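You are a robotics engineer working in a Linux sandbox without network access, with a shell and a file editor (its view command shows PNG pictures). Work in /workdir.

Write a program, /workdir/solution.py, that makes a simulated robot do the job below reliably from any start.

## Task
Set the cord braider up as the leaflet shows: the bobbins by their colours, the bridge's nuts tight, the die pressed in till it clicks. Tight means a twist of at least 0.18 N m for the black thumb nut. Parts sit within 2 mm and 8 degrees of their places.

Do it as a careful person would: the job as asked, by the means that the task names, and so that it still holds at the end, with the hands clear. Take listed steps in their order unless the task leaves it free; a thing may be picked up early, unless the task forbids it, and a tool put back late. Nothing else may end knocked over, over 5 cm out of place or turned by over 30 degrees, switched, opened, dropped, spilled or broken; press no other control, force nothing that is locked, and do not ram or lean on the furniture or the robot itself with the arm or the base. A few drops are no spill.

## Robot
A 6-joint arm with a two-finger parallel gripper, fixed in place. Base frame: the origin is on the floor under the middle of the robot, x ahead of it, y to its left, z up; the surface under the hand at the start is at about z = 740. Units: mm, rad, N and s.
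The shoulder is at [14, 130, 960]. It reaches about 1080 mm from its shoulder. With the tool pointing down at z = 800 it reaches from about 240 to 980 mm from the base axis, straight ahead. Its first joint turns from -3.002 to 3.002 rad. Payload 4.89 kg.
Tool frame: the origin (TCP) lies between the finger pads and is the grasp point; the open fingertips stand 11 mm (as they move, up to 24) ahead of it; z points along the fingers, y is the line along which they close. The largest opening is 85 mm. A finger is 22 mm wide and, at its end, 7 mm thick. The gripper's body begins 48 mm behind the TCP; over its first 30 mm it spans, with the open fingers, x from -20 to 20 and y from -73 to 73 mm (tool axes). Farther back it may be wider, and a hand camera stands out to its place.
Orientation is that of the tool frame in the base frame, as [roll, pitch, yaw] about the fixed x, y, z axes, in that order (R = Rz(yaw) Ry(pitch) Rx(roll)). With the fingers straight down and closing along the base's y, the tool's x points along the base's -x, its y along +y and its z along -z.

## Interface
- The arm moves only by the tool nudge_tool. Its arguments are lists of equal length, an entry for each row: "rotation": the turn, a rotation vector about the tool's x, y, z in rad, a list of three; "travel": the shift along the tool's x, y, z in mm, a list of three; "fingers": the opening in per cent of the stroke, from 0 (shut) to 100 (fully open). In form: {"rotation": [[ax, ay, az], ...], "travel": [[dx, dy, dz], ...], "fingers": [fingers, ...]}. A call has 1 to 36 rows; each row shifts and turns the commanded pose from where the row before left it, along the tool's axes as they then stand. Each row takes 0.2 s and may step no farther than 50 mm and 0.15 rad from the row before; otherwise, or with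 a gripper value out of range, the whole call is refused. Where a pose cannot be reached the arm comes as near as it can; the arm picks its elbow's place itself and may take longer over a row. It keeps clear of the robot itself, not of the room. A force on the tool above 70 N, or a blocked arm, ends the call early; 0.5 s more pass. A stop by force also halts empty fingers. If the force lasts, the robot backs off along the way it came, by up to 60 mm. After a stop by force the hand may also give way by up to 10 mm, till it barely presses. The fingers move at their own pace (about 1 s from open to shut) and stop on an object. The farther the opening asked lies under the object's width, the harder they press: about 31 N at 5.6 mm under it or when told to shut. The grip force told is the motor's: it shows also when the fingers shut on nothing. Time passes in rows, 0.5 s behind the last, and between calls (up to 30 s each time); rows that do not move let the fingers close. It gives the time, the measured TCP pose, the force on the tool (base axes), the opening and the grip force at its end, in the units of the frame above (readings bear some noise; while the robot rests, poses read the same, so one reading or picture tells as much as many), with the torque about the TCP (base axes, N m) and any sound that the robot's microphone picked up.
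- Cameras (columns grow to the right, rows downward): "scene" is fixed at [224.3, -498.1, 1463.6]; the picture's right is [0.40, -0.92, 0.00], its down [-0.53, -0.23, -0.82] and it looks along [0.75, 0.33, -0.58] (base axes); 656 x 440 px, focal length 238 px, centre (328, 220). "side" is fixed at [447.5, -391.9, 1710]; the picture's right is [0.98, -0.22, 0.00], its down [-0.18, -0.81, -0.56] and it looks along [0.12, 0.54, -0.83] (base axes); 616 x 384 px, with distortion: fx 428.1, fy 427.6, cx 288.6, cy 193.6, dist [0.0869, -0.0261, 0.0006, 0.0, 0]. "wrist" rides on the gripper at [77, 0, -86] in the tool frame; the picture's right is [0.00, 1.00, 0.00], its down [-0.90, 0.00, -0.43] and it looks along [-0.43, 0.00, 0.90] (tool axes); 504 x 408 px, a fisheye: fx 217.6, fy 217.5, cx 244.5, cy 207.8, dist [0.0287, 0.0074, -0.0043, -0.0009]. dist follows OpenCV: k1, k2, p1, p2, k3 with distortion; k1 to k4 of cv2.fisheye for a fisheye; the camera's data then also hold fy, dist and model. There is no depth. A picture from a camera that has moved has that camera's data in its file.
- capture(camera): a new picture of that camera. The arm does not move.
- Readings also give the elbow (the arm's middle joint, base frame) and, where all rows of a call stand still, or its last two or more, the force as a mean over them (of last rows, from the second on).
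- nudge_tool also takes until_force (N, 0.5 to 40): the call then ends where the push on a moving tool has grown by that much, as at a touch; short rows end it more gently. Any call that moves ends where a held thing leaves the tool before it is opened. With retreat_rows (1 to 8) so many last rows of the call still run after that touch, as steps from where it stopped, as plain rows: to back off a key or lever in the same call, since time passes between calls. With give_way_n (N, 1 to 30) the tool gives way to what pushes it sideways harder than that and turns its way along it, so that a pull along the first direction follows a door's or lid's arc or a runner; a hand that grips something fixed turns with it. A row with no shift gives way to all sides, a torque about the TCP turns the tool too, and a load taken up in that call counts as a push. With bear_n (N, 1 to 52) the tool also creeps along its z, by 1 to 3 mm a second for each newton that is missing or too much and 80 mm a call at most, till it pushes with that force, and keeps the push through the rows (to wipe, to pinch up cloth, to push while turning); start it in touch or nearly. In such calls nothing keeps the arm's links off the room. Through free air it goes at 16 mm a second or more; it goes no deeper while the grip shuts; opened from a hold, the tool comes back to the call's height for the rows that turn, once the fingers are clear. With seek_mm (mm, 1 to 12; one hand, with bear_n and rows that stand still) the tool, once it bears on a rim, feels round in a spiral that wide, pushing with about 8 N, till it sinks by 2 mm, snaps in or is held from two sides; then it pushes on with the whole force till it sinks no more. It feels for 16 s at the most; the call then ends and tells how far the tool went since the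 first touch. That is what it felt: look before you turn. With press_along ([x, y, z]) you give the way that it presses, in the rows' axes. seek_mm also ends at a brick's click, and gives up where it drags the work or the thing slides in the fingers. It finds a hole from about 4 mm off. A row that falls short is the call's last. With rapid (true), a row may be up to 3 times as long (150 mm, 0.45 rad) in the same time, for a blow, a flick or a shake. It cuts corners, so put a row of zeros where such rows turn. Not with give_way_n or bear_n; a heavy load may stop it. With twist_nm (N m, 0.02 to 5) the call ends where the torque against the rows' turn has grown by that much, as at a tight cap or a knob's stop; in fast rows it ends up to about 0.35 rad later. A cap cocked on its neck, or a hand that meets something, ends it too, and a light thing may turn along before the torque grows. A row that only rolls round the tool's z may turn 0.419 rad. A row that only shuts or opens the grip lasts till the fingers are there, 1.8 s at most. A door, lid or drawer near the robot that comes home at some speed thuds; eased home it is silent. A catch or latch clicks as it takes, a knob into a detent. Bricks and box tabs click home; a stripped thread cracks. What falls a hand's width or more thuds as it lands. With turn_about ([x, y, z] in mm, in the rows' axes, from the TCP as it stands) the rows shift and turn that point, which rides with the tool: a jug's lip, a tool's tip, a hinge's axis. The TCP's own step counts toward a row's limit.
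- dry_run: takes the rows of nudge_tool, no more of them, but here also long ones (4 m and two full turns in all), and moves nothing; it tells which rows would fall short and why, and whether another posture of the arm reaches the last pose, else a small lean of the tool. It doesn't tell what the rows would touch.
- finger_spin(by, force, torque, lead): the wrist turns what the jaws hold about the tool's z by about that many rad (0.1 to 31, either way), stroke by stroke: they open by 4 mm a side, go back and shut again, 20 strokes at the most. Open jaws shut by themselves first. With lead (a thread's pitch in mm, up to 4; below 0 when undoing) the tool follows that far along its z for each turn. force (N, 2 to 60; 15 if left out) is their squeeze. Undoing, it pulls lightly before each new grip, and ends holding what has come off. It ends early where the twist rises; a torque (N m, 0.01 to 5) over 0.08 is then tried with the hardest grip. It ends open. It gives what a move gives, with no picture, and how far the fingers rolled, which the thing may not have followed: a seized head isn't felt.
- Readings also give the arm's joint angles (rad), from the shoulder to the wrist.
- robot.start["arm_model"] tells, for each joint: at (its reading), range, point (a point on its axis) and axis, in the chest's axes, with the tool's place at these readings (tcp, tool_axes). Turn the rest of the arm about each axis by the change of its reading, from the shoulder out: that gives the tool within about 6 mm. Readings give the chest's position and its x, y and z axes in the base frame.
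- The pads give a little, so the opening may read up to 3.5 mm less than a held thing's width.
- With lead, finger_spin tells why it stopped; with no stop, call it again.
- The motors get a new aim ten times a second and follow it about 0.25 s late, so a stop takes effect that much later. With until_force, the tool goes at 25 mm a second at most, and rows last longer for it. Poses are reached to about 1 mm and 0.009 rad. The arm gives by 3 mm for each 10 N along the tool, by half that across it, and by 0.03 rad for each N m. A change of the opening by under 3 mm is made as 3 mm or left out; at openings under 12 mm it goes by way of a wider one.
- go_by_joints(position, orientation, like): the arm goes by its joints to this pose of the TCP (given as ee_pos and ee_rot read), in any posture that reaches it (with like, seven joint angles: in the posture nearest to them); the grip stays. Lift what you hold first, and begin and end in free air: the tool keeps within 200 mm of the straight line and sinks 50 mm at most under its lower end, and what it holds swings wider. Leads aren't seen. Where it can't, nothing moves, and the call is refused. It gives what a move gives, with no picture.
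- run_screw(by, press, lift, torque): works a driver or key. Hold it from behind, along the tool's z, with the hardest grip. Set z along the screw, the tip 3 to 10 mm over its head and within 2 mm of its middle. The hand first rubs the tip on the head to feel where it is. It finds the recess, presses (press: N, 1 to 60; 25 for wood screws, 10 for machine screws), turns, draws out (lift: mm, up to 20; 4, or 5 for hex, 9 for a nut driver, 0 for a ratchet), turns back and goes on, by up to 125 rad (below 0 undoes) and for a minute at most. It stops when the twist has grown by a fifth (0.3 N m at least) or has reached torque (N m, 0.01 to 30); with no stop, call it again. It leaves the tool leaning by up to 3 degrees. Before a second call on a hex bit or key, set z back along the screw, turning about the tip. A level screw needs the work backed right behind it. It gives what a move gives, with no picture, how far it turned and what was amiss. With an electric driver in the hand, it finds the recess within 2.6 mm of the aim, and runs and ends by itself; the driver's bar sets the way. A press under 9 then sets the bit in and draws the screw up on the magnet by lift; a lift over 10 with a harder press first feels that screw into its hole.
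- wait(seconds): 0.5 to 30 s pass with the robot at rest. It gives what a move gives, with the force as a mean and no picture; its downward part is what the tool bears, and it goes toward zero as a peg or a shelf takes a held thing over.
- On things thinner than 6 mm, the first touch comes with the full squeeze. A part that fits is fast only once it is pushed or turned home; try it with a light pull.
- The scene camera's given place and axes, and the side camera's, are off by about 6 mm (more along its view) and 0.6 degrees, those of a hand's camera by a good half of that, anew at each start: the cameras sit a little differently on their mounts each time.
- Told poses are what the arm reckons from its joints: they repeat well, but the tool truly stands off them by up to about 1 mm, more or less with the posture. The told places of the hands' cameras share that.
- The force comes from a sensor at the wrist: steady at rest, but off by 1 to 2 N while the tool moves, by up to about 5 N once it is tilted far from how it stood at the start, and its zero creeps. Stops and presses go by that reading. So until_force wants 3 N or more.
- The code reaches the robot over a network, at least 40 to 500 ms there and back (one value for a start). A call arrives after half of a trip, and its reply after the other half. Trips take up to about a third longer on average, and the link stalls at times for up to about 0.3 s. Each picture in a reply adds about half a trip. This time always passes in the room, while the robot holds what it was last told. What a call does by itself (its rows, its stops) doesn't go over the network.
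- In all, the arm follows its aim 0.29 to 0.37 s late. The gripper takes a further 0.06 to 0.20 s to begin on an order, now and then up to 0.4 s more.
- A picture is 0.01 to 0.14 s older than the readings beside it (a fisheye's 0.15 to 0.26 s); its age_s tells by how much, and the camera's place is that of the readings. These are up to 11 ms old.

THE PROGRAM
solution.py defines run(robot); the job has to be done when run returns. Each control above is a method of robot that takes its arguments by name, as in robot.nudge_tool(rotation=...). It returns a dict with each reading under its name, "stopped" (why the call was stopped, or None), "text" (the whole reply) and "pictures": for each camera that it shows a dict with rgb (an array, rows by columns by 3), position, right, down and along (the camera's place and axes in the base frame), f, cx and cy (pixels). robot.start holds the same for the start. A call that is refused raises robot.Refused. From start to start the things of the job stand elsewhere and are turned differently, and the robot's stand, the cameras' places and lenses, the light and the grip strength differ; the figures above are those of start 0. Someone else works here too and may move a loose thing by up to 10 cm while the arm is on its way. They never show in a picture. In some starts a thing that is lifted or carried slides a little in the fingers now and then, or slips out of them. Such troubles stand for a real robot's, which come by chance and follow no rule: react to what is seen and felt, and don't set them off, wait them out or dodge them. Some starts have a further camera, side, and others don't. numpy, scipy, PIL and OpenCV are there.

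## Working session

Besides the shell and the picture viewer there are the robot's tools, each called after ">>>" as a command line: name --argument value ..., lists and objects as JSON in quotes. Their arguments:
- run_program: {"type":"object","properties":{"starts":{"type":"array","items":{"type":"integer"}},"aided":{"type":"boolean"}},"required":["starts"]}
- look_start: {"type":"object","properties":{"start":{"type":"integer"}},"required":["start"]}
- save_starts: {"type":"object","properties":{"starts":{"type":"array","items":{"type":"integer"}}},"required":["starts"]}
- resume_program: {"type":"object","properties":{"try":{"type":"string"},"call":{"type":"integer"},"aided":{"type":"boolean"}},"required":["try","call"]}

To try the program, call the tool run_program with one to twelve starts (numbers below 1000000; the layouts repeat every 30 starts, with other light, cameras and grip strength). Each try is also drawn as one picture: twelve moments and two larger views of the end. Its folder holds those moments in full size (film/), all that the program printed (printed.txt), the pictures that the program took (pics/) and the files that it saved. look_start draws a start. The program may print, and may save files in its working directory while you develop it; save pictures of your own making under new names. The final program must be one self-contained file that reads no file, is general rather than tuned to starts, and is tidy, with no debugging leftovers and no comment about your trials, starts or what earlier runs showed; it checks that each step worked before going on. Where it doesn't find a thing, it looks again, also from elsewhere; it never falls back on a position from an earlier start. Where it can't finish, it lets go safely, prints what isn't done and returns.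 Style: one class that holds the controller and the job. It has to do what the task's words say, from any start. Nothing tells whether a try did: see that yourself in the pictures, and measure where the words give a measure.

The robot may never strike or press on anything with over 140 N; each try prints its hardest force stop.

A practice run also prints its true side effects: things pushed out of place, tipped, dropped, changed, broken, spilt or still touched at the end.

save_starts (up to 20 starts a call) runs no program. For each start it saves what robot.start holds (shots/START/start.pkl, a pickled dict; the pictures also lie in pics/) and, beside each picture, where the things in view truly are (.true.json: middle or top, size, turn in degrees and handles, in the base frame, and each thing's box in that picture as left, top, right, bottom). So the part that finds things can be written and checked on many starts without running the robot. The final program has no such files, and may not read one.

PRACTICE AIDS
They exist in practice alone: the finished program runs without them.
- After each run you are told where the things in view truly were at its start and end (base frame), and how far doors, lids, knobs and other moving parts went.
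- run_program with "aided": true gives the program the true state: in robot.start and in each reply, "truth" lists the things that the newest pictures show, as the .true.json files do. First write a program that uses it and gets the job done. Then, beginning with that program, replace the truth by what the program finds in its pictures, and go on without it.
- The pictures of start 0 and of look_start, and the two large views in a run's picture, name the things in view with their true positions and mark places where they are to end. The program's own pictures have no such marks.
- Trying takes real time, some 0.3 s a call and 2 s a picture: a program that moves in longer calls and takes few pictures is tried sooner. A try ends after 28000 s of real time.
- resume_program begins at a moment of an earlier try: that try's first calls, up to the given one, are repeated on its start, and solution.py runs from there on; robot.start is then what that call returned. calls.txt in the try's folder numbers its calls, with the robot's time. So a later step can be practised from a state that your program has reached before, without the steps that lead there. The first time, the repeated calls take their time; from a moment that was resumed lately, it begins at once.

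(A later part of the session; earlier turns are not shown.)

```bash
cd /workdir && sed -n 1,430p b_job.py
```

```text
# ---------------------------------------------------------------- the job

# Camera places over the bench: x, y, z, heading and pitch under the horizon in degrees.
MIDDLE_VIEW = (-130, 0, 1090, 0, 64.5)
LEFT_VIEWS = [(-150, 230, 1070, 0, 64.5), (-10, 270, 1070, -40, 66), (-10, 130, 1090, 50, 64.5)]
RIGHT_VIEWS = [(-30, -190, 1080, 70, 64.5), (-120, -230, 1040, 0, 64.5)]
LEAFLET_VIEWS = [(-150, -60, 1010, 0, 38), (40, -90, 1010, 0, 52)]
SPARE_VIEWS = [(-20, -120, 1070, -45, 64.5), (60, 150, 1080, 10, 64.5), (-300, 150, 1070, 0, 70),
               (-300, -150, 1070, 0, 70)]
BRAIDER_VIEWS = [(-70, -100, 1070, 50, 64.5), (-70, 100, 1070, -50, 64.5)]

COUNTS = dict({colour: 2 for colour in COLOURS}, bridge=1, nut=2, die=1)
OPEN, PER_CENT = 85.0, 1 / .86
MATCH = .5          # least support for a part to count as seen
TRIES = 16          # handlings of one part before giving up
APPROACH = 65.0     # the hand comes and leaves this far along its axis
THREAD = 6.0        # a nut screws down this far
TWIST = .25         # N m for a tight nut


class BraiderSetup:
    """Drives the arm through the leaflet's steps. A step that goes amiss raises RuntimeError."""

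    def __init__(self, robot):
        self.robot = robot
        self.opening, self.heard = OPEN, ''
        self.note(robot.start)
        self.aim = self.tool
        self.shoulder = np.array(robot.start['chest position']) + 60 * np.array(robot.start['chest axes'][0])
        self.mount, self.cast = np.eye(4), None
        self.bench, self.furniture = None, {}
        self.loose, self.seated, self.held = [], [], None
        self.views, self.phantoms = [], []

    # ------------------------------------------------------------ moving

    def note(self, reply):
        self.tool = frame(reply['ee_pos'], Rotation.from_euler('xyz', reply['ee_rot']).as_matrix())
        self.width, self.roll = reply['gripper_width'], reply['joint angles'][-1]
        self.heard += str(reply.get('heard') or '')
        return reply

    def nudge(self, turns, shifts, **options):
        """Runs rows and tells why they stopped, if they did."""
        fingers = 0.0 if self.held else min(100.0, self.opening * PER_CENT + 1.2 * (self.opening == OPEN))
        reply = self.note(self.robot.nudge_tool(
            rotation=np.asarray(turns, float).tolist(), travel=np.asarray(shifts, float).tolist(),
            fingers=[fingers] * len(turns), **options))
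        if self.held and (self.width < self.held.width - 8 or 'left the tool' in (reply['stopped'] or '')):
            kind, self.held, self.aim = self.held.kind, None, self.tool
            raise RuntimeError(f'the {kind} part is not in the fingers')
        return reply['stopped']

    def stay(self, **options):
        stopped = self.nudge([np.zeros(3)] * (2 if options else 1), [np.zeros(3)] * (2 if options else 1), **options)
        if options:
            self.aim = self.tool
        return stopped

    def follow(self, path, **options):
        for first in range(0, len(path), 36):
            poses = np.concatenate([self.aim[None], path[first:first + 36]])
            steps = np.linalg.inv(poses[:-1]) @ poses[1:]
            stopped = self.nudge(Rotation.from_matrix(steps[:, :3, :3]).as_rotvec(), steps[:, :3, 3], **options)
            self.aim = self.tool if stopped else poses[-1]
            if stopped:
                return stopped
        return None

    def line(self, goal, **options):
        return self.follow(between(self.aim, goal, self.shoulder), **options)

    def line_up(self, goal):
        """Goes to a pose in free air and takes out what the arm stands off it."""
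        for _ in range(2):
            self.aim = self.tool
            self.line(goal)
            if apart(self.tool, goal) < .7 and abs(self.tool - goal)[:3, :3].max() < .005:
                break

    def set_opening(self, opening):
        self.held, self.opening = None, opening
        self.stay()

    def travel(self, goal, opening=None):
        """Goes to a pose by the lowest way that keeps clear of everything known, and sets the opening."""
        self.aim = self.tool
        opening = self.opening if opening is None else opening
        path, split = self.route(goal, opening)
        stopped = self.follow(path[:split])
        if not stopped and opening != self.opening:
            self.set_opening(opening)
        stopped = stopped or self.follow(path[split:])
        if stopped or apart(self.tool, goal) > 8:
            raise RuntimeError(f'the arm stopped on its way ({stopped})')

    # ------------------------------------------------------------ planning

    def on_bench(self, pose):
        """A pose's place in the bench frame."""
        return carry(np.linalg.inv(self.bench), pose[:3, 3])

    def on_braider(self, pose):
        return math.hypot(*self.on_bench(pose)[:2]) < 135 and pose[2, 3] > BASE_TOP

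    def spindles(self):
        """The spindles' places on the floor, counterclockwise from the leaflet's side."""
        angles = np.radians(22.5 + 45 * np.arange(8))
        return self.bench @ frame(SPINDLE_RING * np.c_[np.cos(angles), np.sin(angles), 0 * angles])

    def neighbours(self):
        """Solids round what stands to the right of the work: a board, the parts on it and another leaflet."""
        return [block(self.bench, (-150, -900, TABLE), (132, NEIGHBOUR_Y + 3, 780)),
                block(self.bench, (-60, -900, TABLE), (132, NEIGHBOUR_Y - 10, 830)),
                block(self.bench, (155, -900, TABLE), (400, NEIGHBOUR_Y - 55, 1010))]

    def obstacles(self, without=()):
        """Everything known as solids, the table first."""
        bench = self.bench
        solids = [block(bench, (-900, -1500, 0), (900, 900, TABLE)),
                  block(bench, (-1500, WALL_Y, 0), (900, 900, 2500)), *self.neighbours(),
                  block(bench, (-110, -135, TABLE), (110, 135, BASE_TOP)), rod(bench, 105, TABLE, DISC)]
        for side in (-1, 1):
            solids += [rod(bench, 7, TABLE, SHOULDER, 0, side * POST_Y),
                       rod(bench, 3, SHOULDER - 6, STUD_TOP, 0, side * POST_Y)]
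            solids += [rod(bench, 11, TABLE - 17, TABLE + 5, x, side * 143) for x in (-75, 75)]
        for spindle in self.spindles():
            solids += [rod(spindle, 11, DISC - 10, CARRIER_TOP), rod(spindle, 4, DISC, SPINDLE_TOP)]
        for name, pose in self.furniture.items():
            if name == 'leaflet':
                solids.append(block(pose, (-160, -215, -80), (155, 215, 4)))
            elif name == 'bobbin_board':
                solids += solids_of(name, pose) + [rod(pose, 4, 0, 18, *peg)
                                                   for peg in lattice((-99, -33, 33, 99), (-32, 32))]
            else:
                solids += solids_of(name, pose) + [block(pose, (39, -45, 0), (71, -13, 14))]
                solids += [block(pose, (x - 8, 9, 0), (x + 8, 45, 14)) for x in (-65, 65)]
        if 'leaflet' not in self.furniture:
            solids.append(block(bench @ self.leaflet_guess(150, 0), (-160, -350, -80), (155, 350, 4)))
        for part in self.loose + self.seated:
            if not any(part is other for other in without):
                solids += solids_of(part.kind, part.pose)
        return solids

    def room(self, tools, opening, solids, laden=False):
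        """The gap that arm and hand keep at each tool pose; negative where they touch or can't reach."""
        spheres = hand_spheres(opening)
        if laden:
            spheres = np.r_[spheres, spheres_of(solids_of(self.held.kind, self.held.grip))]
        arm, links = posture(tools, self.shoulder), arm_spheres()
        room = np.where((arm.spare > 0) & (abs(arm.roll) < 2.95), 0.0, -99.0)
        for some in (spheres[::-7], spheres):
            able = room > -7
            if able.any():
                centres = [carry(tools[able], some[:, :3]), arm.end[able, None] + links[:, :5] @ arm.ways[able]]
                room[able] = gaps(np.concatenate(centres, 1), np.r_[some[:, 3], links[:, 5]], solids)
        return room

    def way_round(self, start, goal):
        """Points that lead a carried part round the braider's front to the side of its seat."""
        if not self.held or self.held.kind == 'bridge' or self.on_braider(start) or not self.on_braider(goal):
            return []
        first, last = (np.clip(math.atan2(y, -x), -2, 2) for x, y, _ in map(self.on_bench, (start, goal)))
        angles = np.linspace(first, first if self.held.kind == 'die' else last, 8)
        return carry(self.bench, np.c_[-185 * np.cos(angles), 185 * np.sin(angles),
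                                       np.linspace(start[2, 3], goal[2, 3], 8)])

    def route(self, goal, opening):
        """Tool poses from here to a goal, and after how many of them there is room to change the opening."""
        start, home, solids = self.aim, carry(self.bench, (-200, 0, 0)), self.obstacles()
        before, after = (self.held.width,) * 2 if self.held else (self.opening, opening)

        def raised(pose, height, pull):
            toward = (home - pose[:3, 3]) * (1, 1, 0)
            return shifted(pose, Z * max(height - pose[2, 3], 0) + unit(toward) * min(pull, np.linalg.norm(toward)))

        laden = bool(self.held)
        ends = [(pose, self.room(pose[None], width, solids, laden)[0]) for pose, width in ((start, before), (goal, after))]
        best = Record(slack=-4.0, path=None)
        for backs, pulls, detour, height in itertools.product(
                ((0, 0), (70, 0), (0, 70)), ((0, 0), (70, 70), (180, 0), (0, 180), (180, 180), (500, 500)),
                (True, False) if self.held else (False,), (0, 870, 910, 950, 990, 1040, 1100)):
            out, over = backed(start, backs[0]), backed(goal, backs[1])
            corners = [start, out, raised(out, height, pulls[0]), raised(over, height, pulls[1]), over, goal]
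            legs = [between(a, b, self.shoulder, self.way_round(a, b) if detour else [])
                    for a, b in zip(corners, corners[1:]) if abs(a - b).max() > 1e-6] or [goal[None]]
            path = np.concatenate([np.concatenate([leg, leg[-1:]]) for leg in legs])[:-1]
            checked = np.repeat(np.concatenate([start[None], path]), 2, 0)[:-1]
            checked[1::2, :3, 3] = (checked[1::2] + path)[:, :3, 3] / 2
            needed = np.minimum(15, np.minimum(*(room + .1 * np.linalg.norm((checked - pose)[:, :3, 3], axis=1)
                                                 for pose, room in ends)))
            slack = {width: self.room(checked, width, solids, laden) - needed for width in {before, after}}
            slacks = np.minimum(np.minimum.accumulate(slack[before]), np.minimum.accumulate(slack[after][::-1])[::-1])
            slacks = np.minimum(slacks[::2], 0)
            if slacks.max() > best.slack:
                best = Record(slack=slacks.max(), path=path, split=int(slacks.argmax()))
            if best.slack > -1:
                break
        if best.path is None:
            raise RuntimeError('no clear way for the arm')
        return best.path, best.split

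    def choose(self, tools, costs, room_of):
        """Index of the tool pose with the least cost, counting scant room as a cost; None if none is free."""
        arm = posture(tools, self.shoulder)
        costs = costs + .6 * np.maximum(abs(arm.roll) - 1.6, 0) + .05 * np.maximum(25 - arm.spare, 0)
        order = np.argsort(costs)
        order = order[((arm.spare > 0) & (abs(arm.roll) < 2.9) & np.isfinite(costs))[order]]
        best, best_cost = None, math.inf
        for first in range(0, len(order), 120):
            batch = order[first:first + 120]
            if costs[batch[0]] >= best_cost:
                break
            room = room_of(batch)
            total = np.where(room > 0, costs[batch] + 6 * np.exp(-np.maximum(room, 0) / 3), math.inf)
            if total.min() < best_cost:
                best, best_cost = batch[total.argmin()], total.min()
        return best

    def least_room(self, stages):
        """The least room for each of some hand moves over their stages (tool poses, opening, solids)."""
        room = self.room(*stages[0])
        for tools, opening, solids in stages[1:]:
            free = room > 0
            if free.any():
                room[free] = np.minimum(room[free], self.room(tools[free], opening, solids))
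        return room

    def work_room(self, tools, width, opening, solids, lift):
        """Least room while the hand comes along its axis, shuts or opens, and rises by a lift."""
        return self.least_room([(backed(tools, back), opening, solids) for back in (0, 20, 40, APPROACH)]
                               + [(shifted(tools, Z * lift * share), width, solids) for share in (0, .5, 1)])

    def plan_grasp(self, part, without=()):
        """The best way to take a part, as if some others were gone; None if the hand has no room."""
        kind, solids = part.kind, self.obstacles([part, *without])
        if kind == 'bridge':
            pose = part.pose @ frame(axes=turn(X * math.pi * (part.pose[2, 2] < 0)))
            families = [(bridge_grips(), 11, (0,)), (bridge_grips(), 6, (0,))]
        else:
            lean = lean_of(part.pose[:3, 2] * (-1 if kind in COLOURS and part.pose[2, 2] < 0 else 1))
            pose = frame(part.pose[:3, 3], turn(lean) @ turn(Z * math.atan2(-lean[0], lean[1])))
            families = [(side_grips(kind, 7.5), 11, (0,)), (side_grips(kind, 2.5), 6, (0,))]
            families += [(end_grips(), spare, (0,)) for spare in (11, 6) if kind in COLOURS]
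            families += [(side_grips(kind, 5), 12, (-.3, -.17, .17, .3))]
        pinned = tilt_of(pose) < 25 and kind in COLOURS
        lifts = [SPINDLE_TOP - CARRIER_TOP + 8] if pinned and self.on_braider(pose) else [50, 20 if pinned else 6]
        for (family, spare, skews), lift in itertools.product(families, lifts):
            width, pad = family.width, frame(Z * (fingertip(family.width) - 8))
            skewed = pad @ frame(axes=turn(np.outer(skews, X))) @ np.linalg.inv(pad)
            tools = (pose @ family.grips[:, None] @ skewed).reshape(-1, 4, 4)
            lean = 180 - tilt_of(tools)
            costs = (np.add.outer(family.costs, 10 * np.abs(skews)).ravel() + (lean / 35) ** 2 + 6 * abs(tools[:, 2, 1])
                     + np.where((lean > 75) | (abs(tools[:, 2, 1]) > .8), math.inf, 0))
            best = self.choose(tools, costs, lambda i: self.work_room(tools[i], width, width + spare, solids, lift))
            if best is not None:
                index = best // len(skews)
                return Record(part=part, pose=pose, tool=tools[best], grip=np.linalg.inv(family.grips[index]), lift=lift,
                              width=width, opening=width + spare, tilt=family.tilts[index], seats=family.seats[index])
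        return None

    def plan_put(self, places, lift, costs=0.0):
        """The best of some poses for the held part that the hand can bring it to from above."""
        tools, solids = places @ np.linalg.inv(self.held.grip), self.obstacles()
        width, swing = self.held.width, np.linalg.norm((tools - self.tool)[:, :3, :3], axis=(1, 2))
        best = self.choose(tools, costs + .4 * swing, lambda i: self.work_room(tools[i], width, width + 11, solids, lift))
        return None if best is None else places[best]

    def plan_push(self, part):
        """First and last tool pose of a push with the shut fingers that gets a part into the open."""
        count, random = 6000, np.random.default_rng(len(self.loose) + int(part.pose[0, 3] * 10) % 997)
        body, others = spheres_of(solids_of(part.kind, part.pose)), self.obstacles([part])
        bottom, radius = (body[:, 2] - body[:, 3]).min(), body[0, 3]
        walls = [s for s in others if s.pose[2, 3] + abs(s.pose[2, :3]) @ s.half > bottom + 4]
        ways = turn(np.outer(random.uniform(0, 2 * math.pi, count), Z))
        runs, moves = random.uniform(12, 45, (count, 1)), ways[:, :, 0]
        tips = body[random.integers(len(body), size=count), :3] + np.einsum('nij,nj->ni', ways, random.uniform(
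            (-radius - 22, -.6 * radius, -.6 * radius), (-radius / 2 - 7, .6 * radius, .7 * radius), (count, 3)))
        axes = (turn(random.normal(0, .4, (count, 3)) * (1, 1, 0)) @ ways
                @ turn(np.outer(random.integers(4, size=count) * math.pi / 2, Z)) @ DOWN)
        firsts = backed(frame(tips, axes), fingertip(0))
        lasts = shifted(firsts, moves * (runs + 8))
        squeeze = np.min([gaps(body[:, :3] + (moves * runs * share)[:, None], body[:, 3], walls, 5)
                          for share in (.3, .6, 1)], 0) - min(gaps(body[None, :, :3], body[:, 3], walls)[0], 0)
        ends = part.pose[:3, 3] + moves * runs
        costs = (-gaps(ends[:, None], np.zeros(1), walls, 60) / 4 + np.maximum(-squeeze, 0) + runs[:, 0] / 30
                 + (tips[:, 2] - part.pose[2, 3]) / 10 + np.linalg.norm(ends - self.shoulder, axis=1) / 15)
        solids = self.obstacles()
        best = self.choose(firsts, costs, lambda i: self.least_room(
            [(backed(firsts[i], back), 0, solids) for back in (0, 15, 35, APPROACH)]
            + [(tools, 0, others) for tools in (lasts[i], (firsts[i] + lasts[i]) / 2, backed(lasts[i], 40))]))
        return None if best is None else (firsts[best], lasts[best])

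    # ------------------------------------------------------------ looking

    def look(self):
        """A settled picture from the wrist camera."""
        self.note(self.robot.wait(seconds=.5))
        reply = self.robot.capture(camera='wrist')
        self.heard += str(reply.get('heard') or '')
        view = make_view(reply['pictures']['wrist'])
        view.tool, view.pose, view.cast = self.tool, view.told @ self.mount, self.cast
        mask_hand(view, self.tool, self.width)
        return view

    def tool_for_camera(self, position, heading, pitch):
        """The tool pose that puts the camera at a point, with heading on the bench and pitch in degrees."""
        camera = np.array([77.0, 0, -86])
        axes = self.bench[:3, :3] @ turn(Z * math.radians(heading)) @ turn(Y * math.radians(pitch - 64.5)) @ DOWN
        return frame(position - axes @ camera, axes)

    def tour(self, stations):
        """Pictures from those of the stations that the arm can take up."""
        views = []
        for *place, heading, pitch in stations:
            tools = np.array([self.tool_for_camera(carry(self.bench, np.add(place, (back, 0, 0))), heading * share, pitch)
                              for back in (0, -50, -100) for share in (1, .6)])
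            free = np.flatnonzero(self.room(tools, OPEN, self.obstacles()) > 10)
            if len(free):
                self.travel(tools[free[0]], OPEN)
                views.append(self.look())
        return views

    def spot_braider(self, pictures):
        """Score and rough bench frame from the braider's green base."""
        best, pitch, corner = (-1.0, None), 5.0, np.array([-500.0, -1200.0])
        xs, ys = np.arange(corner[0], 1250, pitch), np.arange(corner[1], 1200, pitch)
        points = lattice(xs, ys, [BASE_TOP - 4]).reshape(len(xs), len(ys), 3)
        for view in map(make_view, pictures):
            ahead = (points - view.pose[:3, 3]) @ view.pose[:3, 2] > 100
            green = sample(likeness(view, 'green'), project(view, points)) * ahead
            score, place, yaw = find_rectangle(green, pitch, (220, 270), 105)
            place = np.r_[place + corner, 0]
            if score > best[0]:
                best = score, frame(place, turn(Z * (yaw + math.pi * (turn(Z * yaw)[:, 0] @ place < 0))))
        return best

    def find_braider(self):
        """Finds the braider, calibrates the wrist camera on it, and keeps the pictures of the bench."""
        pictures, start = self.robot.start['pictures'].values(), self.tool
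        for swing in (0, .5, -.5, 1, -1):
            if swing:
                about = frame(self.shoulder) @ frame(axes=turn(Z * swing)) @ frame(-self.shoulder)
                self.line(about @ start)
                pictures = [self.robot.capture(camera=name)['pictures'][name] for name in ('wrist', 'scene')]
            score, self.bench = self.spot_braider(pictures)
            views = self.tour([MIDDLE_VIEW]) if score > .15 else []
            score, disc = lock_disc(views[0], shifted(self.bench, Z * DISC), 45, 10) if views else (0, None)
            if score > .18:
                self.bench = shifted(disc, -Z * DISC)
                views = self.tour(LEFT_VIEWS[::-1]) + views + self.tour(RIGHT_VIEWS + LEAFLET_VIEWS)
                disc, mount, misfit = calibrate(views, disc)
                if misfit < .4:
                    self.bench, self.mount, self.views = shifted(disc, -Z * disc[2, 3]), mount, views
                    self.take_cast()
                    return
            if views:
                self.travel(start)
        raise RuntimeError('the braider was not found')

    def take_cast(self):
        """Takes the camera's colour cast from the bare table in front of the braider."""
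        points = carry(self.bench, lattice(np.arange(-300, -130, 10), np.arange(-150, 150, 10), [TABLE]))[None]
        logs = np.concatenate([np.log(sample(view.rgb, pixels)[sample(view.clear, pixels) > .9] + 4)
                               for view in self.views for pixels in [project(view, points)]])
        self.cast = np.median(logs - logs.mean(1, keepdims=True), 0)
        for view in self.views:
            view.cast = self.cast

    @staticmethod
    def leaflet_guess(x, y):
        """The leaflet's pose on the bench, with its lower edge's middle at x, y."""
        return frame((x, y, TABLE), turn(-Y * LEAFLET_LEAN)) @ frame(X * SHAPES['leaflet'].size[0] / 2)

    def find_furniture(self):
        """Finds the two boards that the parts are kept on, and the leaflet."""
        for name, y_range in (('bobbin_board', (100, WALL_Y)), ('bridge_board', (NEIGHBOUR_Y + 10, -100))):
            pitch, size = 3.0, SHAPES[name].size
            xs, ys = np.arange(-450, 330, pitch), np.arange(*y_range, pitch)
            points = carry(self.bench, lattice(xs, ys, [TABLE + size[2]])).reshape(len(xs), len(ys), 3)
            _, place, yaw = find_rectangle(paint_map(self.views, PAINT[name], points), pitch, size[:2])
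            yaw = (yaw + math.pi / 2) % math.pi - math.pi / 2
            pose = self.bench @ frame((xs[0] + place[0], ys[0] + place[1], TABLE + size[2] / 2), turn(Z * yaw))
            views = best_views(self.views, pose[:3, 3], 3)
            if views:
                pose = refine(views, name, pose, freedom([5 * X, 5 * Y], [.03 * Z]), (6, 3, 1.5, .5))[0]
                if support(views, name, pose) > .25:
                    self.furniture[name] = pose
        views = self.views[-2:] + self.views[:3]
        guesses = self.bench @ np.array([self.leaflet_guess(x, y) for x, y in
                                         lattice(np.arange(130, 220, 6), np.arange(-200, 200, 8))])
        pose = guesses[merit(views, 'leaflet', guesses, 8).argmax()]
        self.furniture['leaflet'] = refine(views, 'leaflet', pose, freedom([6 * X, 6 * Y], [.03 * Z]), (8, 4, 2))[0]

    def read_leaflet(self):
        """The colour for each spindle, from the leaflet's picture of the braider from above."""
        views, pose = self.views[-1:], self.furniture['leaflet'] @ frame((-103, -101, 0))
        for distance in (210, 170, 240, None):
            pose = refine(views, 'plan', pose, freedom(5 * pose[:3, :2].T), (4, 2, 1))[0]
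            angles = np.radians(22.5 + 45 * np.arange(8))
            spots = (23 * np.c_[np.cos(angles), np.sin(angles), 0 * angles])[:, None] + lattice((-1, 1), (-1, 1), [0])
            logs = np.log(sample(balance(views[0])[0], project(views[0], carry(pose, spots))).mean(1))
            hues = -np.diff(logs, axis=1)
            hues -= np.array(HUES['paper'][:2])
            misfit = np.array([np.linalg.norm(hues - .6 * np.array(HUES[colour][:2]), axis=1) for colour in COLOURS])
            pattern = misfit.argmin(0)
            if (np.bincount(pattern, minlength=4) == 2).all():
                return [COLOURS[i] for i in pattern]
            if distance:
                place = self.on_bench(pose) + distance * np.array([-.6, 0, .8])
                views = self.tour([(*place, 0, 52)]) or views
        raise RuntimeError('the leaflet could not be read')

    def unhidden(self, views, point, without=()):
        """The views without what posts, spindles and known parts hide at a point."""
        slender = [s for s in self.obstacles(without) if np.sort(s.half)[1] < 16 and apart(s.pose, frame(point)) < 250
                   and gaps(point[None, None], np.zeros(1), [s])[0] > 1]
        return [shaded(view, spheres_of(slender), point) for view in views] if slender else views

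    def missing(self, kind):
        return COUNTS[kind] - sum(part.kind == kind for part in self.loose + self.seated)

    def search_bridge(self):
        xs, ys = np.arange(-400, 300, 6.0), np.arange(NEIGHBOUR_Y - 20, WALL_Y, 6.0)
        points = carry(self.bench, lattice(np.arange(TABLE + 6, STUD_TOP + 20, 7), xs, ys)[:, [1, 2, 0]])
        paint = paint_map(self.views, 'bridge', points.reshape(-1, len(ys), 3)).ravel()
        points = points[np.argsort(-paint)[:250]]
        views = best_views(self.views, np.median(points, 0), 4)
```

```bash
cd /workdir && sed -n 430,838p b_job.py; cat dev.py
```

```text
        views = best_views(self.views, np.median(points, 0), 4)
        if len(views) > 1:
            pose = fit_bridge(views, points)
            if support(views, 'bridge', pose) > MATCH:
                self.loose.append(Record(kind='bridge', pose=pose, checked=True))

    def search(self, kind, everywhere, least):
        """Adds the loose turned parts of a kind that the kept pictures show with at least some support."""
        bobbin, missing = kind in COLOURS, self.missing(kind)
        xs, ys = np.arange(-480, 340, 4.0), np.arange(NEIGHBOUR_Y - 120 * everywhere, WALL_Y - 12, 4.0)
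        zs = np.arange(755, 890 if everywhere else 780, 11) if bobbin else np.arange(749, 920 if everywhere else 760, 8)
        taken = [solid for part in self.loose + self.seated for solid in solids_of(part.kind, part.pose)]
        covers, size, found = spheres_of(taken) if taken and everywhere else np.zeros((0, 4)), 2.2 if bobbin else 1.3, []
        for z in zs:
            points = carry(self.bench, lattice(xs, ys, [z])).reshape(len(xs), len(ys), 3)
            paint = paint_map([shaded(view, covers[covers[:, 2] > z - 4]) for view in self.views], kind, points)
            peaks = cv2.GaussianBlur(paint, (0, 0), size) - .8 * cv2.GaussianBlur(paint, (0, 0), 3 * size)
            borne = (z < 800) | (np.linalg.norm((points - self.bench[:3, 3])[..., :2], axis=-1) < 150)
            found.append(np.c_[points[borne & (peaks > .12)], peaks[borne & (peaks > .12)]])
        spots, found = np.concatenate(found), []
        taken += [block(self.furniture['leaflet'], (-175, -222, -150), (155, 222, 8)), *self.neighbours(),
                  block(self.bench, (-112, -137, 0), (112, 137, BASE_TOP if everywhere else 900))]
        taken += [rod(frame(part.pose[:3, 3]), 12, -15, 15) for part in self.phantoms if part.kind == kind]
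        for _ in range(missing + 3 + 5 * everywhere):
            spots, taken = spots[gaps(spots[:, None, :3], np.zeros(1), taken) > 3] if len(spots) else spots, []
            if not len(spots) or sum(match > MATCH + .15 for match, _ in found) >= missing:
                break
            point = spots[spots[:, 3].argmax(), :3]
            taken.append(rod(frame(point), 14, -30, 30))
            views = best_views(self.unhidden(self.views, point), point, 4)
            if len(views) > 1:
                pose = fit_part(views, kind, point, 3)
                match = support(views, kind, pose)
                if match > least and all(apart(pose, other) > 18 for other in [
                        *(part.pose for part in self.loose + self.seated), *(fit[1] for fit in found)]):
                    found.append((match, pose))
                    taken.append(rod(pose, SHAPES[kind].radius + 10, SHAPES[kind].low - 10, SHAPES[kind].high + 10))
        self.loose += [Record(kind=kind, pose=pose, checked=bobbin and tilt_of(pose) < 1, match=match)
                       for match, pose in sorted(found, key=lambda fit: -fit[0])[:missing]]

    def take_stock(self):
        """Finds all loose parts in the kept pictures, and looks from more places for any that are missing."""
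        self.loose = []
        for everywhere, stations, margin in ((False, [], .11), (True, BRAIDER_VIEWS, .11), (True, SPARE_VIEWS, 0)):
            if any(map(self.missing, COUNTS)):
                self.views += self.tour(stations)
            for kind in filter(self.missing, COUNTS):
                if kind == 'bridge':
                    self.search_bridge()
                else:
                    self.search(kind, everywhere, MATCH + margin * (kind not in COLOURS))

    def look_round(self):
        self.views = self.tour(LEFT_VIEWS[::-1] + [MIDDLE_VIEW] + RIGHT_VIEWS)
        self.take_stock()

    def inspect(self, part):
        """Looks at a turned part closely from up to three sides and fits its pose anew."""
        middle, solids, views = part.pose[:3, 3], self.obstacles(), []
        headings, pitches, distances = lattice(np.arange(-180, 180, 15), (45, 55, 64.5, 78), (170, 210, 260)).T
        sights = np.c_[np.cos(np.radians(headings)), np.sin(np.radians(headings)), -np.tan(np.radians(pitches))]
        sights = unit(sights) @ self.bench[:3, :3].T
        tools = np.array([self.tool_for_camera(middle - d * s, h, p)
                          for d, s, h, p in zip(distances, sights, headings, pitches)])
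        lines = middle - sights[:, None] * np.arange(20, 170, 10)[:, None]
        costs = (np.maximum(10 - gaps(lines, np.zeros(15), self.obstacles([part])), 0) / 2
                 + (distances - 170) / 40 + abs(pitches - 45) / 20)
        for _ in range(3):
            swing = np.linalg.norm((tools - self.tool)[:, :3, :3], axis=(1, 2))
            best = self.choose(tools, costs + .4 * swing, lambda i: self.room(tools[i], OPEN, solids) - 8)
            if best is None:
                break
            self.travel(tools[best], OPEN)
            views.append(self.look())
            costs = costs + 3 * np.maximum(np.cos(np.radians(headings - headings[best])), 0) ** 2
        part.checked = True
        if views:
            views = self.unhidden(views, middle, [part])
            part.pose = fit_part(views, part.kind, middle, 16)
            if support(views, part.kind, part.pose) < MATCH - .05:
                self.phantoms.append(Record(kind=part.kind, pose=frame(middle)))
                raise RuntimeError(f'the {part.kind} part is not where it was')

    def sees(self, kind, pose, without=()):
        """A part's pose as a new picture shows it near the given one, or None if it isn't there."""
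        views = self.unhidden([self.look()], pose[:3, 3], without)
        shifts = 2 * turn(lean_of(unit(views[0].pose[:3, 3] - pose[:3, 3])))[:, :2].T
        fit = refine(views, kind, pose, freedom(shifts, [.01 * Z] * (kind == 'bridge')))[0]
        match = support(views, kind, fit)
        return fit if match > MATCH - .12 and apart(fit, pose) < 5 else None

    def check_grip(self):
        """Measures how far the held part has slid in the fingers; tells whether that is much."""
        view, held = self.look(), self.held
        pose, (x, y, z) = self.tool @ held.grip, self.tool[:3, :3].T
        downs = unit(np.array([-Z + y[2] * y, self.tool[:3, :3] @ held.down]))
        slides = np.arange(-1.5, 26 if held.kind in COLOURS else 10, .5)
        poses = shifted(pose, (downs[:, None] * slides[:, None]).reshape(-1, 3))
        fit = poses[(merit([view], held.kind, poses, 1) - np.tile(abs(slides), 2) / 4).argmax()]
        if held.kind == 'bridge':
            fit = refine([view], 'bridge', fit, freedom([x], [.04 * y]), (2, 1, .5))[0]
        held.grip = np.linalg.inv(self.tool) @ fit
        return apart(fit, pose) > 4 or fit[:3, 2] @ pose[:3, 2] < math.cos(.06)

    # ------------------------------------------------------------ handling

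    def pick(self, grasp):
        """Takes a loose part and lifts it."""
        part = grasp.part
        self.travel(backed(grasp.tool, APPROACH), grasp.opening)
        pose = self.sees(part.kind, grasp.pose, [part])
        if pose is None:
            raise RuntimeError(f'the {part.kind} part is not where it was')
        tool = pose @ np.linalg.inv(grasp.pose) @ grasp.tool
        self.line_up(backed(tool, 32))
        if self.line(tool, until_force=6) and apart(self.tool, tool) > 3:
            raise RuntimeError(f'the hand met something over the {part.kind} part')
        self.loose = [other for other in self.loose if other is not part]
        grip = shifted(grasp.grip, carry(np.linalg.inv(self.tool), tool[:3, 3]) * (1, 0, 1))
        self.held = Record(kind=part.kind, width=grasp.width, grip=grip, down=-tool[2, :3] * (1, 0, 1))
        self.stay()
        if self.width > grasp.width + 4:
            raise RuntimeError(f'the {part.kind} part is askew in the fingers')
        stopped = self.line(shifted(self.aim, Z * grasp.lift), until_force=20)
        if stopped or grasp.lift < 50 and self.line(backed(self.aim, APPROACH), until_force=20):
            self.let_go()
            raise RuntimeError(f'the {part.kind} part is caught')

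    def poses_for(self, position, tilt=0.0):
        """Poses at a place for the held part, turned all ways about the vertical, the fingers side by side."""
        grip, headings = self.held.grip, turn(np.outer(np.radians(np.arange(0, 360, 10)), Z))
        pitch = math.atan2(grip[0, 2], -grip[2, 2])
        if self.held.kind in COLOURS and abs(pitch) > math.pi / 2:
            pitch -= math.copysign(math.pi, pitch)
        lean = 0.0 if abs(grip[1, 2]) > .7 else pitch - math.copysign(math.radians(tilt), pitch)
        return frame(position, headings @ turn(Y * np.clip(lean, -1.3, 1.3)) @ DOWN @ grip[:3, :3])

    def height_over(self, place):
        return (self.tool @ self.held.grip)[2, 3] - place[2, 3]

    def lower(self, place, force=4):
        """Lowers the held part toward a place till it touches; gives how far over the place it then is."""
        self.line(shifted(place @ np.linalg.inv(self.held.grip), -7 * Z), until_force=force)
        return self.height_over(place)

    def feel_in(self, place, force):
        """Feels the held part onto its pin or into its hole; gives how far over the place it then is."""
        self.stay(bear_n=force, seek_mm=4, press_along=(-self.tool[2, :3]).tolist())
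        return self.height_over(place)

    def let_go(self):
        self.set_opening(self.held.width + 11)
        self.line(backed(self.aim, APPROACH))

    def set_down(self, tilt):
        """Sets the held part on a free spot of the table, to be taken anew."""
        kind = self.held.kind
        self.check_grip()
        spots = carry(self.bench, lattice((-180, -220, -260), np.arange(-200, 250, 40), [TABLE + 45]))
        free = gaps(spots[:, None], np.zeros(1), self.obstacles()[1:], 80)
        costs = np.linalg.norm(spots - self.tool[:3, 3], axis=1) / 200 + (80 - free) / 10
        places = np.concatenate([self.poses_for(spot, tilt) for spot in spots[np.argsort(costs)[:6]]])
        places[:, 2, 3] = TABLE + (-SHAPES[kind].low if kind == 'bridge' else reach_down(kind, places))
        costs = np.repeat(np.sort(costs)[:6], len(places) // 6)
        if kind == 'bridge':
            costs = costs + 20 * abs(places[:, :3, 0] @ self.bench[:3, 0])
        place = next(filter(np.any, (self.plan_put(shifted(places, Z * rise), 40, costs) for rise in (2, 8, 16))), None)
        if place is None:
            raise RuntimeError(f'there is no spot for the {kind} part')
        self.travel(shifted(place, 25 * Z) @ np.linalg.inv(self.held.grip))
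        self.lower(shifted(place, -13 * Z), 3)
        pose = self.tool @ self.held.grip
        self.let_go()
        if kind == 'bridge':
            pose = frame(np.r_[pose[:2, 3], TABLE - SHAPES[kind].low], turn(Z * math.atan2(pose[1, 0], pose[0, 0])))
        self.loose.append(Record(kind=kind, pose=pose, checked=kind == 'bridge'))

    def make_way(self, part):
        """Gives the hand room at a part: moves a loose one that is in the way, or pushes the part free."""
        others = [other for other in self.loose if other is not part]
        wanted = self.plan_grasp(part, others) if others else None
        for other in others if wanted else []:
            solids = solids_of(other.kind, other.pose)
            if self.work_room(wanted.tool[None], wanted.width, wanted.opening, solids, wanted.lift)[0] < 1:
                grasp = self.plan_grasp(other)
                if grasp:
                    self.pick(grasp)
                    return self.set_down(grasp.tilt)
        push = self.plan_push(part)
        if push is None:
            raise RuntimeError(f'the hand has no room at the {part.kind} part')
        first, last = push
        self.travel(backed(first, APPROACH), 0)
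        self.line_up(backed(first, 32))
        if not self.line(first, until_force=6) or apart(self.tool, first) < 5:
            self.line(last, until_force=12)
        self.line(backed(self.aim, 40), until_force=12)
        self.loose = others
        return self.look_round()

    def recover(self):
        """Leaves the hand empty and in free air."""
        self.aim = self.tool
        with contextlib.suppress(RuntimeError):
            if self.held:
                self.line(shifted(self.aim, Z * 30), until_force=10)
                self.set_down(0)
        with contextlib.suppress(RuntimeError):
            if self.held:
                self.line(shifted(self.aim, Z * (TABLE - self.aim[2, 3])), until_force=4)
                self.let_go()
        if self.room(self.tool[None], self.opening, self.obstacles())[0] < 12:
            self.line(backed(self.aim, 45), until_force=15)

    # ------------------------------------------------------------ seating

    def hover(self, seat, lift):
        """Brings the held part over its seat; gives its pose in the seat, or None if the hand has no room."""
        for _ in range(3):
            places = self.poses_for(seat[:3, 3])
            if self.held.kind == 'bridge':
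                level = frame(axes=turn(X * math.pi * (places[0, 2, 2] < 0)))
                places = seat @ frame(axes=turn(np.outer((0, math.pi), Z))) @ level
            place = self.plan_put(places, lift + 8)
            if place is None:
                return None
            self.travel(shifted(place, Z * (lift + 8)) @ np.linalg.inv(self.held.grip))
            if not self.check_grip():
                break
        self.line_up(shifted(place, Z * lift) @ np.linalg.inv(self.held.grip))
        return place

    def insert(self, seat, depth, offsets=((0, 0), (0, 0))):
        """Lowers the held part by a depth onto its pins or into its hole; tells whether it went."""
        kind = self.held.kind
        for x, y in offsets:
            place = self.hover(shifted(seat, self.bench[:3, :3] @ (x, y, 0)), depth + 6)
            if place is None:
                return False
            enough, height = min(depth / 2, 20 if kind in COLOURS else 6), self.lower(place, 5)
            if height > enough and kind != 'bridge':
                height = self.feel_in(place, 7)
            if height < enough and (kind != 'nut' or height > -5):
                return True
            self.line(shifted(self.aim, Z * (depth + 14 - height)))
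        return False

    def place(self, kind, seat):
        """Brings the held part into its seat and lets it go; tells whether that worked."""
        if kind == 'nut':
            if not self.insert(shifted(seat, Z * THREAD), 8):
                return False
            rows = max(1, min(10, int((2.9 - self.roll) / .3)))
            self.nudge([.3 * Z] * rows, [np.zeros(3)] * rows, bear_n=5)
            self.aim = self.tool
            self.set_opening(self.held.width + 11)
            return True
        if kind == 'die':
            placed = self.insert(seat, 6)
            if placed:
                self.stay(bear_n=24)
        elif kind == 'bridge':
            placed = self.insert(seat, STUD_TOP - SHOULDER, ((0, 0), (0, 0), (0, 1.5), (0, -1.5), (1.5, 0), (-1.5, 0)))
        else:
            placed = self.insert(seat, SPINDLE_TOP - CARRIER_TOP)
        if placed:
            self.let_go()
        return placed

    def go_over(self, point, opening):
        """Brings the upright hand to where its fingertips are just over a point."""
        tools = frame(point + Z * (fingertip(opening) + 12), turn(np.outer(np.radians(np.arange(0, 360, 10)), Z)) @ DOWN)
        solids, swing = self.obstacles(), np.linalg.norm((tools - self.tool)[:, :3, :3], axis=(1, 2))
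        best = self.choose(tools, swing, lambda i: self.room(tools[i], opening, solids))
        if best is None:
            raise RuntimeError('the hand has no room over the bridge')
        self.travel(tools[best], opening)
        self.line_up(tools[best])

    def tighten(self, seat):
        """Screws down the nut that stands on a stud till the twist has risen."""
        shape = SHAPES['nut']
        if np.linalg.norm((self.tool - seat)[:2, 3]) > 4 or self.tool[2, 3] > seat[2, 3] + 45:
            self.go_over(seat[:3, 3] + Z * (shape.high + THREAD), 2 * shape.radius + 11)
        self.line(frame(np.r_[self.aim[:2, 3], seat[2, 3] + shape.high + fingertip(2 * shape.radius) - 5.5],
                        self.aim[:3, :3]), until_force=6)
        stopped = None
        for _ in range(4):
            stopped = stopped or self.note(self.robot.finger_spin(by=31, lead=1, torque=TWIST, force=15))['stopped']
        self.aim = self.tool
        self.line(backed(self.aim, APPROACH))
        if 'twist' not in (stopped or ''):
            raise RuntimeError(f'the nut did not come tight ({stopped})')

    def press_home(self, seat):
        """Presses the die with the shut fingertips, unless its click has been heard."""
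        for force in (30, 40):
            if not self.clicked():
                self.go_over(seat[:3, 3] + Z * (SHAPES['die'].high + 8), 0)
                self.line(shifted(self.aim, -Z * 24), until_force=5)
                if self.tool[2, 3] - fingertip(0) < seat[2, 3] + SHAPES['die'].high + 4:
                    self.stay(bear_n=force)
                self.line(backed(self.aim, APPROACH))
        if not self.clicked():
            raise RuntimeError('the die did not click')

    def clicked(self):
        return 'snap' in self.heard or 'click' in self.heard

    def fetch(self, kind, seat):
        """Does one handling that gets a part of a kind nearer to its seat; tells whether it is in."""
        parts = sorted((part for part in self.loose if part.kind == kind), key=lambda part: (
            not self.on_braider(part.pose), not part.checked, apart(part.pose, self.tool)))
        if not parts:
            self.phantoms = []
            raise RuntimeError(f'no {kind} part was found')
        for part in parts[:1] if self.on_braider(parts[0].pose) else parts:
            if not part.checked:
                self.inspect(part)
            off = part.pose[:3, 3] - seat[:3, 3] - Z * THREAD / 2 * (kind == 'nut')
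            if math.hypot(*off[:2]) < 3 and abs(off[2]) < (6 if kind == 'nut' else 3.5):
                self.loose = [other for other in self.loose if other is not part]
                return True
            grasp = self.plan_grasp(part)
            if grasp:
                self.pick(grasp)
                if grasp.seats and self.place(kind, seat):
                    if kind != 'nut' and self.sees(kind, seat) is None:
                        raise RuntimeError(f'the {kind} part is not in its seat')
                    return True
                self.set_down(min(grasp.tilt, 90))
                return False
        self.make_way(parts[0])
        return False

    def fit(self, kind, seat):
        """Gets one part of a kind home in its seat, looking round anew whenever something goes amiss."""
        lost, self.heard = False, ''
        for _ in range(TRIES):
            try:
                if lost:
                    self.recover()
                    self.look_round()
                lost = False
                if self.fetch(kind, seat):
                    if kind == 'nut':
                        self.tighten(seat)
                    if kind == 'die':
                        self.press_home(seat)
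                    self.seated.append(Record(kind=kind, pose=seat))
                    return
            except (RuntimeError, self.robot.Refused) as trouble:
                print('Trying again:', trouble)
                lost = True
        raise RuntimeError(f'the {kind} part could not be fitted')

    def review(self):
        """Looks over the braider; a part that isn't in its seat counts as loose again."""
        views, seated = self.tour([MIDDLE_VIEW] + BRAIDER_VIEWS), []
        for part in self.seated:
            shown = self.unhidden(views, part.pose[:3, 3], [part])
            fit = refine(shown, part.kind, part.pose, freedom([X, Y]), (1, .5))[0]
            match = support(shown, part.kind, fit)
            seated += [part] * (match > MATCH - .2)
        if len(seated) < len(self.seated):
            self.seated = seated
            self.look_round()

    # ------------------------------------------------------------ the leaflet's steps

    def steps(self, pattern):
        """The leaflet's steps in their order: each part's kind and its pose when fitted."""
        bobbins = [(colour, shifted(spindle, Z * (CARRIER_TOP - BOBBIN.low))) for colour in COLOURS
                   for spindle, wanted in zip(self.spindles(), pattern) if wanted == colour]
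        top = SHOULDER + SHAPES['bridge'].size[2]
        return (bobbins + [('bridge', self.bench @ frame(Z * (SHOULDER + top) / 2, turn(Z * math.pi / 2)))]
                + [('nut', self.bench @ frame((0, y, top - SHAPES['nut'].low))) for y in (-POST_Y, POST_Y)]
                + [('die', self.bench @ frame(Z * (top - SHAPES['die'].steps[0][1])))])

    def work_through(self, steps):
        """Does those of the steps that aren't done, till a look over the braider shows them all done."""
        for attempt in range(4):
            left = [(kind, seat) for kind, seat in steps if not any(part.pose is seat for part in self.seated)]
            if not left:
                return
            for kind, seat in left if attempt < 3 else []:
                self.fit(kind, seat)
            self.review()
        raise RuntimeError('parts do not stay in their seats')

    def run(self):
        try:
            self.find_braider()
            self.find_furniture()
            steps = self.steps(self.read_leaflet())
            self.take_stock()
            self.work_through([step for step in steps if step[0] in COLOURS])
            self.work_through(steps)
            print('The braider is set up.')
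        except (RuntimeError, self.robot.Refused) as trouble:
            left = [kind for kind, count in COUNTS.items()
                    for _ in range(count - sum(part.kind == kind for part in self.seated))]
            print(f'Stopped: {trouble}. Not fitted: {", ".join(left) or "nothing"}.')
            if self.bench is not None:
                self.recover()


def run(robot):
    BraiderSetup(robot).run()


# ======== development logging only
import pickle, time as _time, traceback
np.set_printoptions(suppress=True, precision=2, linewidth=220)
_KIND={'scarlet bobbin':'scarlet','ivory bobbin':'ivory','navy bobbin':'navy','lemon bobbin':'lemon','black thumb nut':'nut','braiding die':'die','die bridge':'bridge'}
class _Spy:
    def __init__(self, robot):
        self._r=robot; self.start=robot.start; self.Refused=robot.Refused; self.n=0; self.t=0; self.truth=robot.start.get('truth'); self.f=open('log.txt','w')
    def log(self,*a):
        print(f'[{self.n} {self.t:.0f}s]',*a,file=self.f,flush=True)
    def __getattr__(self,name):
        fn=getattr(self._r,name)
        def call(**k):
            self.n+=1
            try: r=fn(**k)
            except self.Refused as e:
                self.log('   REFUSED',name,e); raise
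            self.t=r.get('time_s',self.t)
            if r.get('truth'): self.truth=r['truth']
            o={a:b for a,b in k.items() if a not in('rotation','travel','fingers')}
            if name not in('capture','wait') or r.get('heard'):
                self.log('     .',name[:6],len(k.get('travel',[])),k.get('fingers',[''])[0] if 'fingers' in k else '',o or '','pos',np.array(r['ee_pos']),'F',np.array(r['contact_force']),'Tz',r['ft_torque'][2],'w',r['gripper_width'],'q6',r['joint angles'][-1],r.get('stopped') or '',('HEARD '+str(r['heard'])) if r.get('heard') else '', {a:r[a] for a in ('fingers rolled','strokes') if a in r} or '')
            return r
        return call
def _short(j,x):
    if isinstance(x,np.ndarray) and x.shape==(4,4):
        return f'{carry(np.linalg.inv(j.bench),x[:3,3]).round(1) if j.bench is not None else x[:3,3]}T{tilt_of(x):.0f}'
    if isinstance(x,Record):
        return '{'+' '.join(f'{a}={_short(j,b)}' for a,b in vars(x).items() if a in('kind','pose','tool','width','tilt','lift','seats'))+'}'
    if isinstance(x,(tuple,list)): return '('+', '.join(_short(j,y) for y in x[:8])+')'
    if isinstance(x,float): return f'{x:.2f}'
    if isinstance(x,np.ndarray): return str(x.round(2)) if x.size<10 else f'arr{x.shape}'
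    return str(x)
DROPS=0
SEED=0
class Dev(BraiderSetup):
    def follow(self,path,**o):
        if not hasattr(self,'rng'): self.rng=np.random.default_rng(int(abs(self.tool[:3,3].sum()*10))+SEED); self.dropped={}
        if self.held and not o and len(path)>6 and self.stack[-1:]==['hover'] and self.rng.random()<DROPS*(2 if self.held.kind not in COLOURS else 1) and self.dropped.get(self.held.kind,0)<1:
            kind=self.held.kind; self.dropped[kind]=1; k=int(self.rng.integers(max(1,len(path)//3),len(path))); path=path[:36]
            poses=np.concatenate([self.aim[None],path]); st=np.linalg.inv(poses[:-1])@poses[1:]; k=min(k,len(path)-1)
            self.robot.log('   INJECT drop',kind,'row',k,'of',len(path),_short(self,path[k]))
            self.note(self.robot.nudge_tool(rotation=Rotation.from_matrix(st[:,:3,:3]).as_rotvec().tolist(),travel=st[:,:3,3].tolist(),fingers=[0.]*k+[(self.held.width+11)/.86]*(len(path)-k)))
            self.opening=self.held.width+11; self.held=None; self.aim=self.tool; raise RuntimeError('injected '+kind)
        return super().follow(path,**o)
    def sees(self,kind,pose,without=()):
        r=super().sees(kind,pose,without); v=self.unhidden([self.last],pose[:3,3],without); q=pose if r is None else r
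        self.robot.log('     sees',kind,r is not None,f'{support(v,kind,q):.2f}',q[:3,3]-pose[:3,3],self.tr(kind,q)); return r
    def review(self):
        n=len(self.seated); seated=list(self.seated); k=len(self.shots); self.recent=[]; super().review()
        self.robot.log('  review',n,len(self.seated),[f'{p.kind}{support(self.unhidden(self.recent[:3],p.pose[:3,3],[p]),p.kind,p.pose):.2f}' for p in seated])
    def __init__(self,robot):
        self.shots=[]; self.stack=[]; super().__init__(robot)
    def tr(self,kind,pose):
        c=[t for t in (self.robot.truth or []) if _KIND.get(t['name'])==kind]
        if not c: return ''
        t=min(c,key=lambda t:np.linalg.norm(np.array(t['centre'])-pose[:3,3]))
        return f"ERR{pose[:3,3]-np.array(t['centre'])} T{tilt_of(pose):.0f}/{t['tilt']}"
    def look(self):
        v=self.last=super().look(); self.recent=getattr(self,'recent',[])[-8:]+[v]
        cv2.imwrite(f's{self.robot.n}.png',v.rgb.astype(np.uint8)[...,::-1])
        self.shots.append(dict(n=self.robot.n,tag='/'.join(self.stack),told=v.told,tool=v.tool,width=self.width,lens=(v.f,v.fy,v.cx,v.cy,v.dist),truth=self.robot.truth,
            held=self.held and (self.held.kind,self.held.grip.copy()),loose=[(p.kind,p.pose.copy()) for p in self.loose],seated=[(p.kind,p.pose.copy()) for p in self.seated]))
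        return v
    def dump(self):
        pickle.dump(dict(shots=self.shots,bench=self.bench,mount=self.mount,cast=self.cast,furniture=self.furniture,shoulder=self.shoulder),open('shots.pkl','wb'))
def _wrap(name):
    base=getattr(BraiderSetup,name)
    def f(self,*a,**k):
        self.stack.append(name); self.dbg=None; c=_time.process_time(); ind=' '*len(self.stack)
        if name in('fit','set_down','make_way'): self.robot.log(ind+'>>',name,_short(self,a))
        try:
            r=base(self,*a,**k); x=''
            if name=='check_grip' and self.held: x=self.tr(self.held.kind,self.tool@self.held.grip)
            if name=='inspect': x=_short(self,a[0])+self.tr(a[0].kind,a[0].pose)
            if name=='plan_grasp' and r: x=self.tr(r.part.kind,r.pose)
            if name=='is_seated': x=self.tr(a[0],a[1])
            if name=='take_stock': x=f'N={len(self.loose)+len(self.seated)}'+' '.join(f'\n      {_short(self,p)} {getattr(p,"match",0):.2f} {self.tr(p.kind,p.pose)}' for p in self.loose)
            self.robot.log(ind+name,'->',_short(self,r),x,'' if self.dbg is None or name=='read_leaflet' else 'dbg '+_short(self,tuple(d if getattr(d,'shape',0)!=(4,4) else np.r_[d[:3,3],np.degrees(Rotation.from_matrix(d[:3,:3]).as_rotvec())] for d in self.dbg)),f'cpu{_time.process_time()-c:.0f}')
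            self.dbg=None
            if name=='fit': self.dump()
            return r
        except RuntimeError as e:
            self.robot.log(ind+name,'RAISED',e,_short(self,self.dbg) if self.dbg is not None else ''); self.dbg=None; raise
        finally: self.stack.pop()
    setattr(Dev,name,f)
for _n in 'find_braider read_leaflet take_stock look_round inspect pick plan_grasp plan_push check_grip lower set_down hover feel_in tighten press_home recover fit make_way'.split():
    if hasattr(BraiderSetup,_n): _wrap(_n)
def run(robot):
    j=Dev(_Spy(robot))
    try: j.run()
    except Exception: print(traceback.format_exc()[-900:]); j.robot.log(traceback.format_exc())
    j.dump(); print('calls',j.robot.n,'time',j.robot.t)
```

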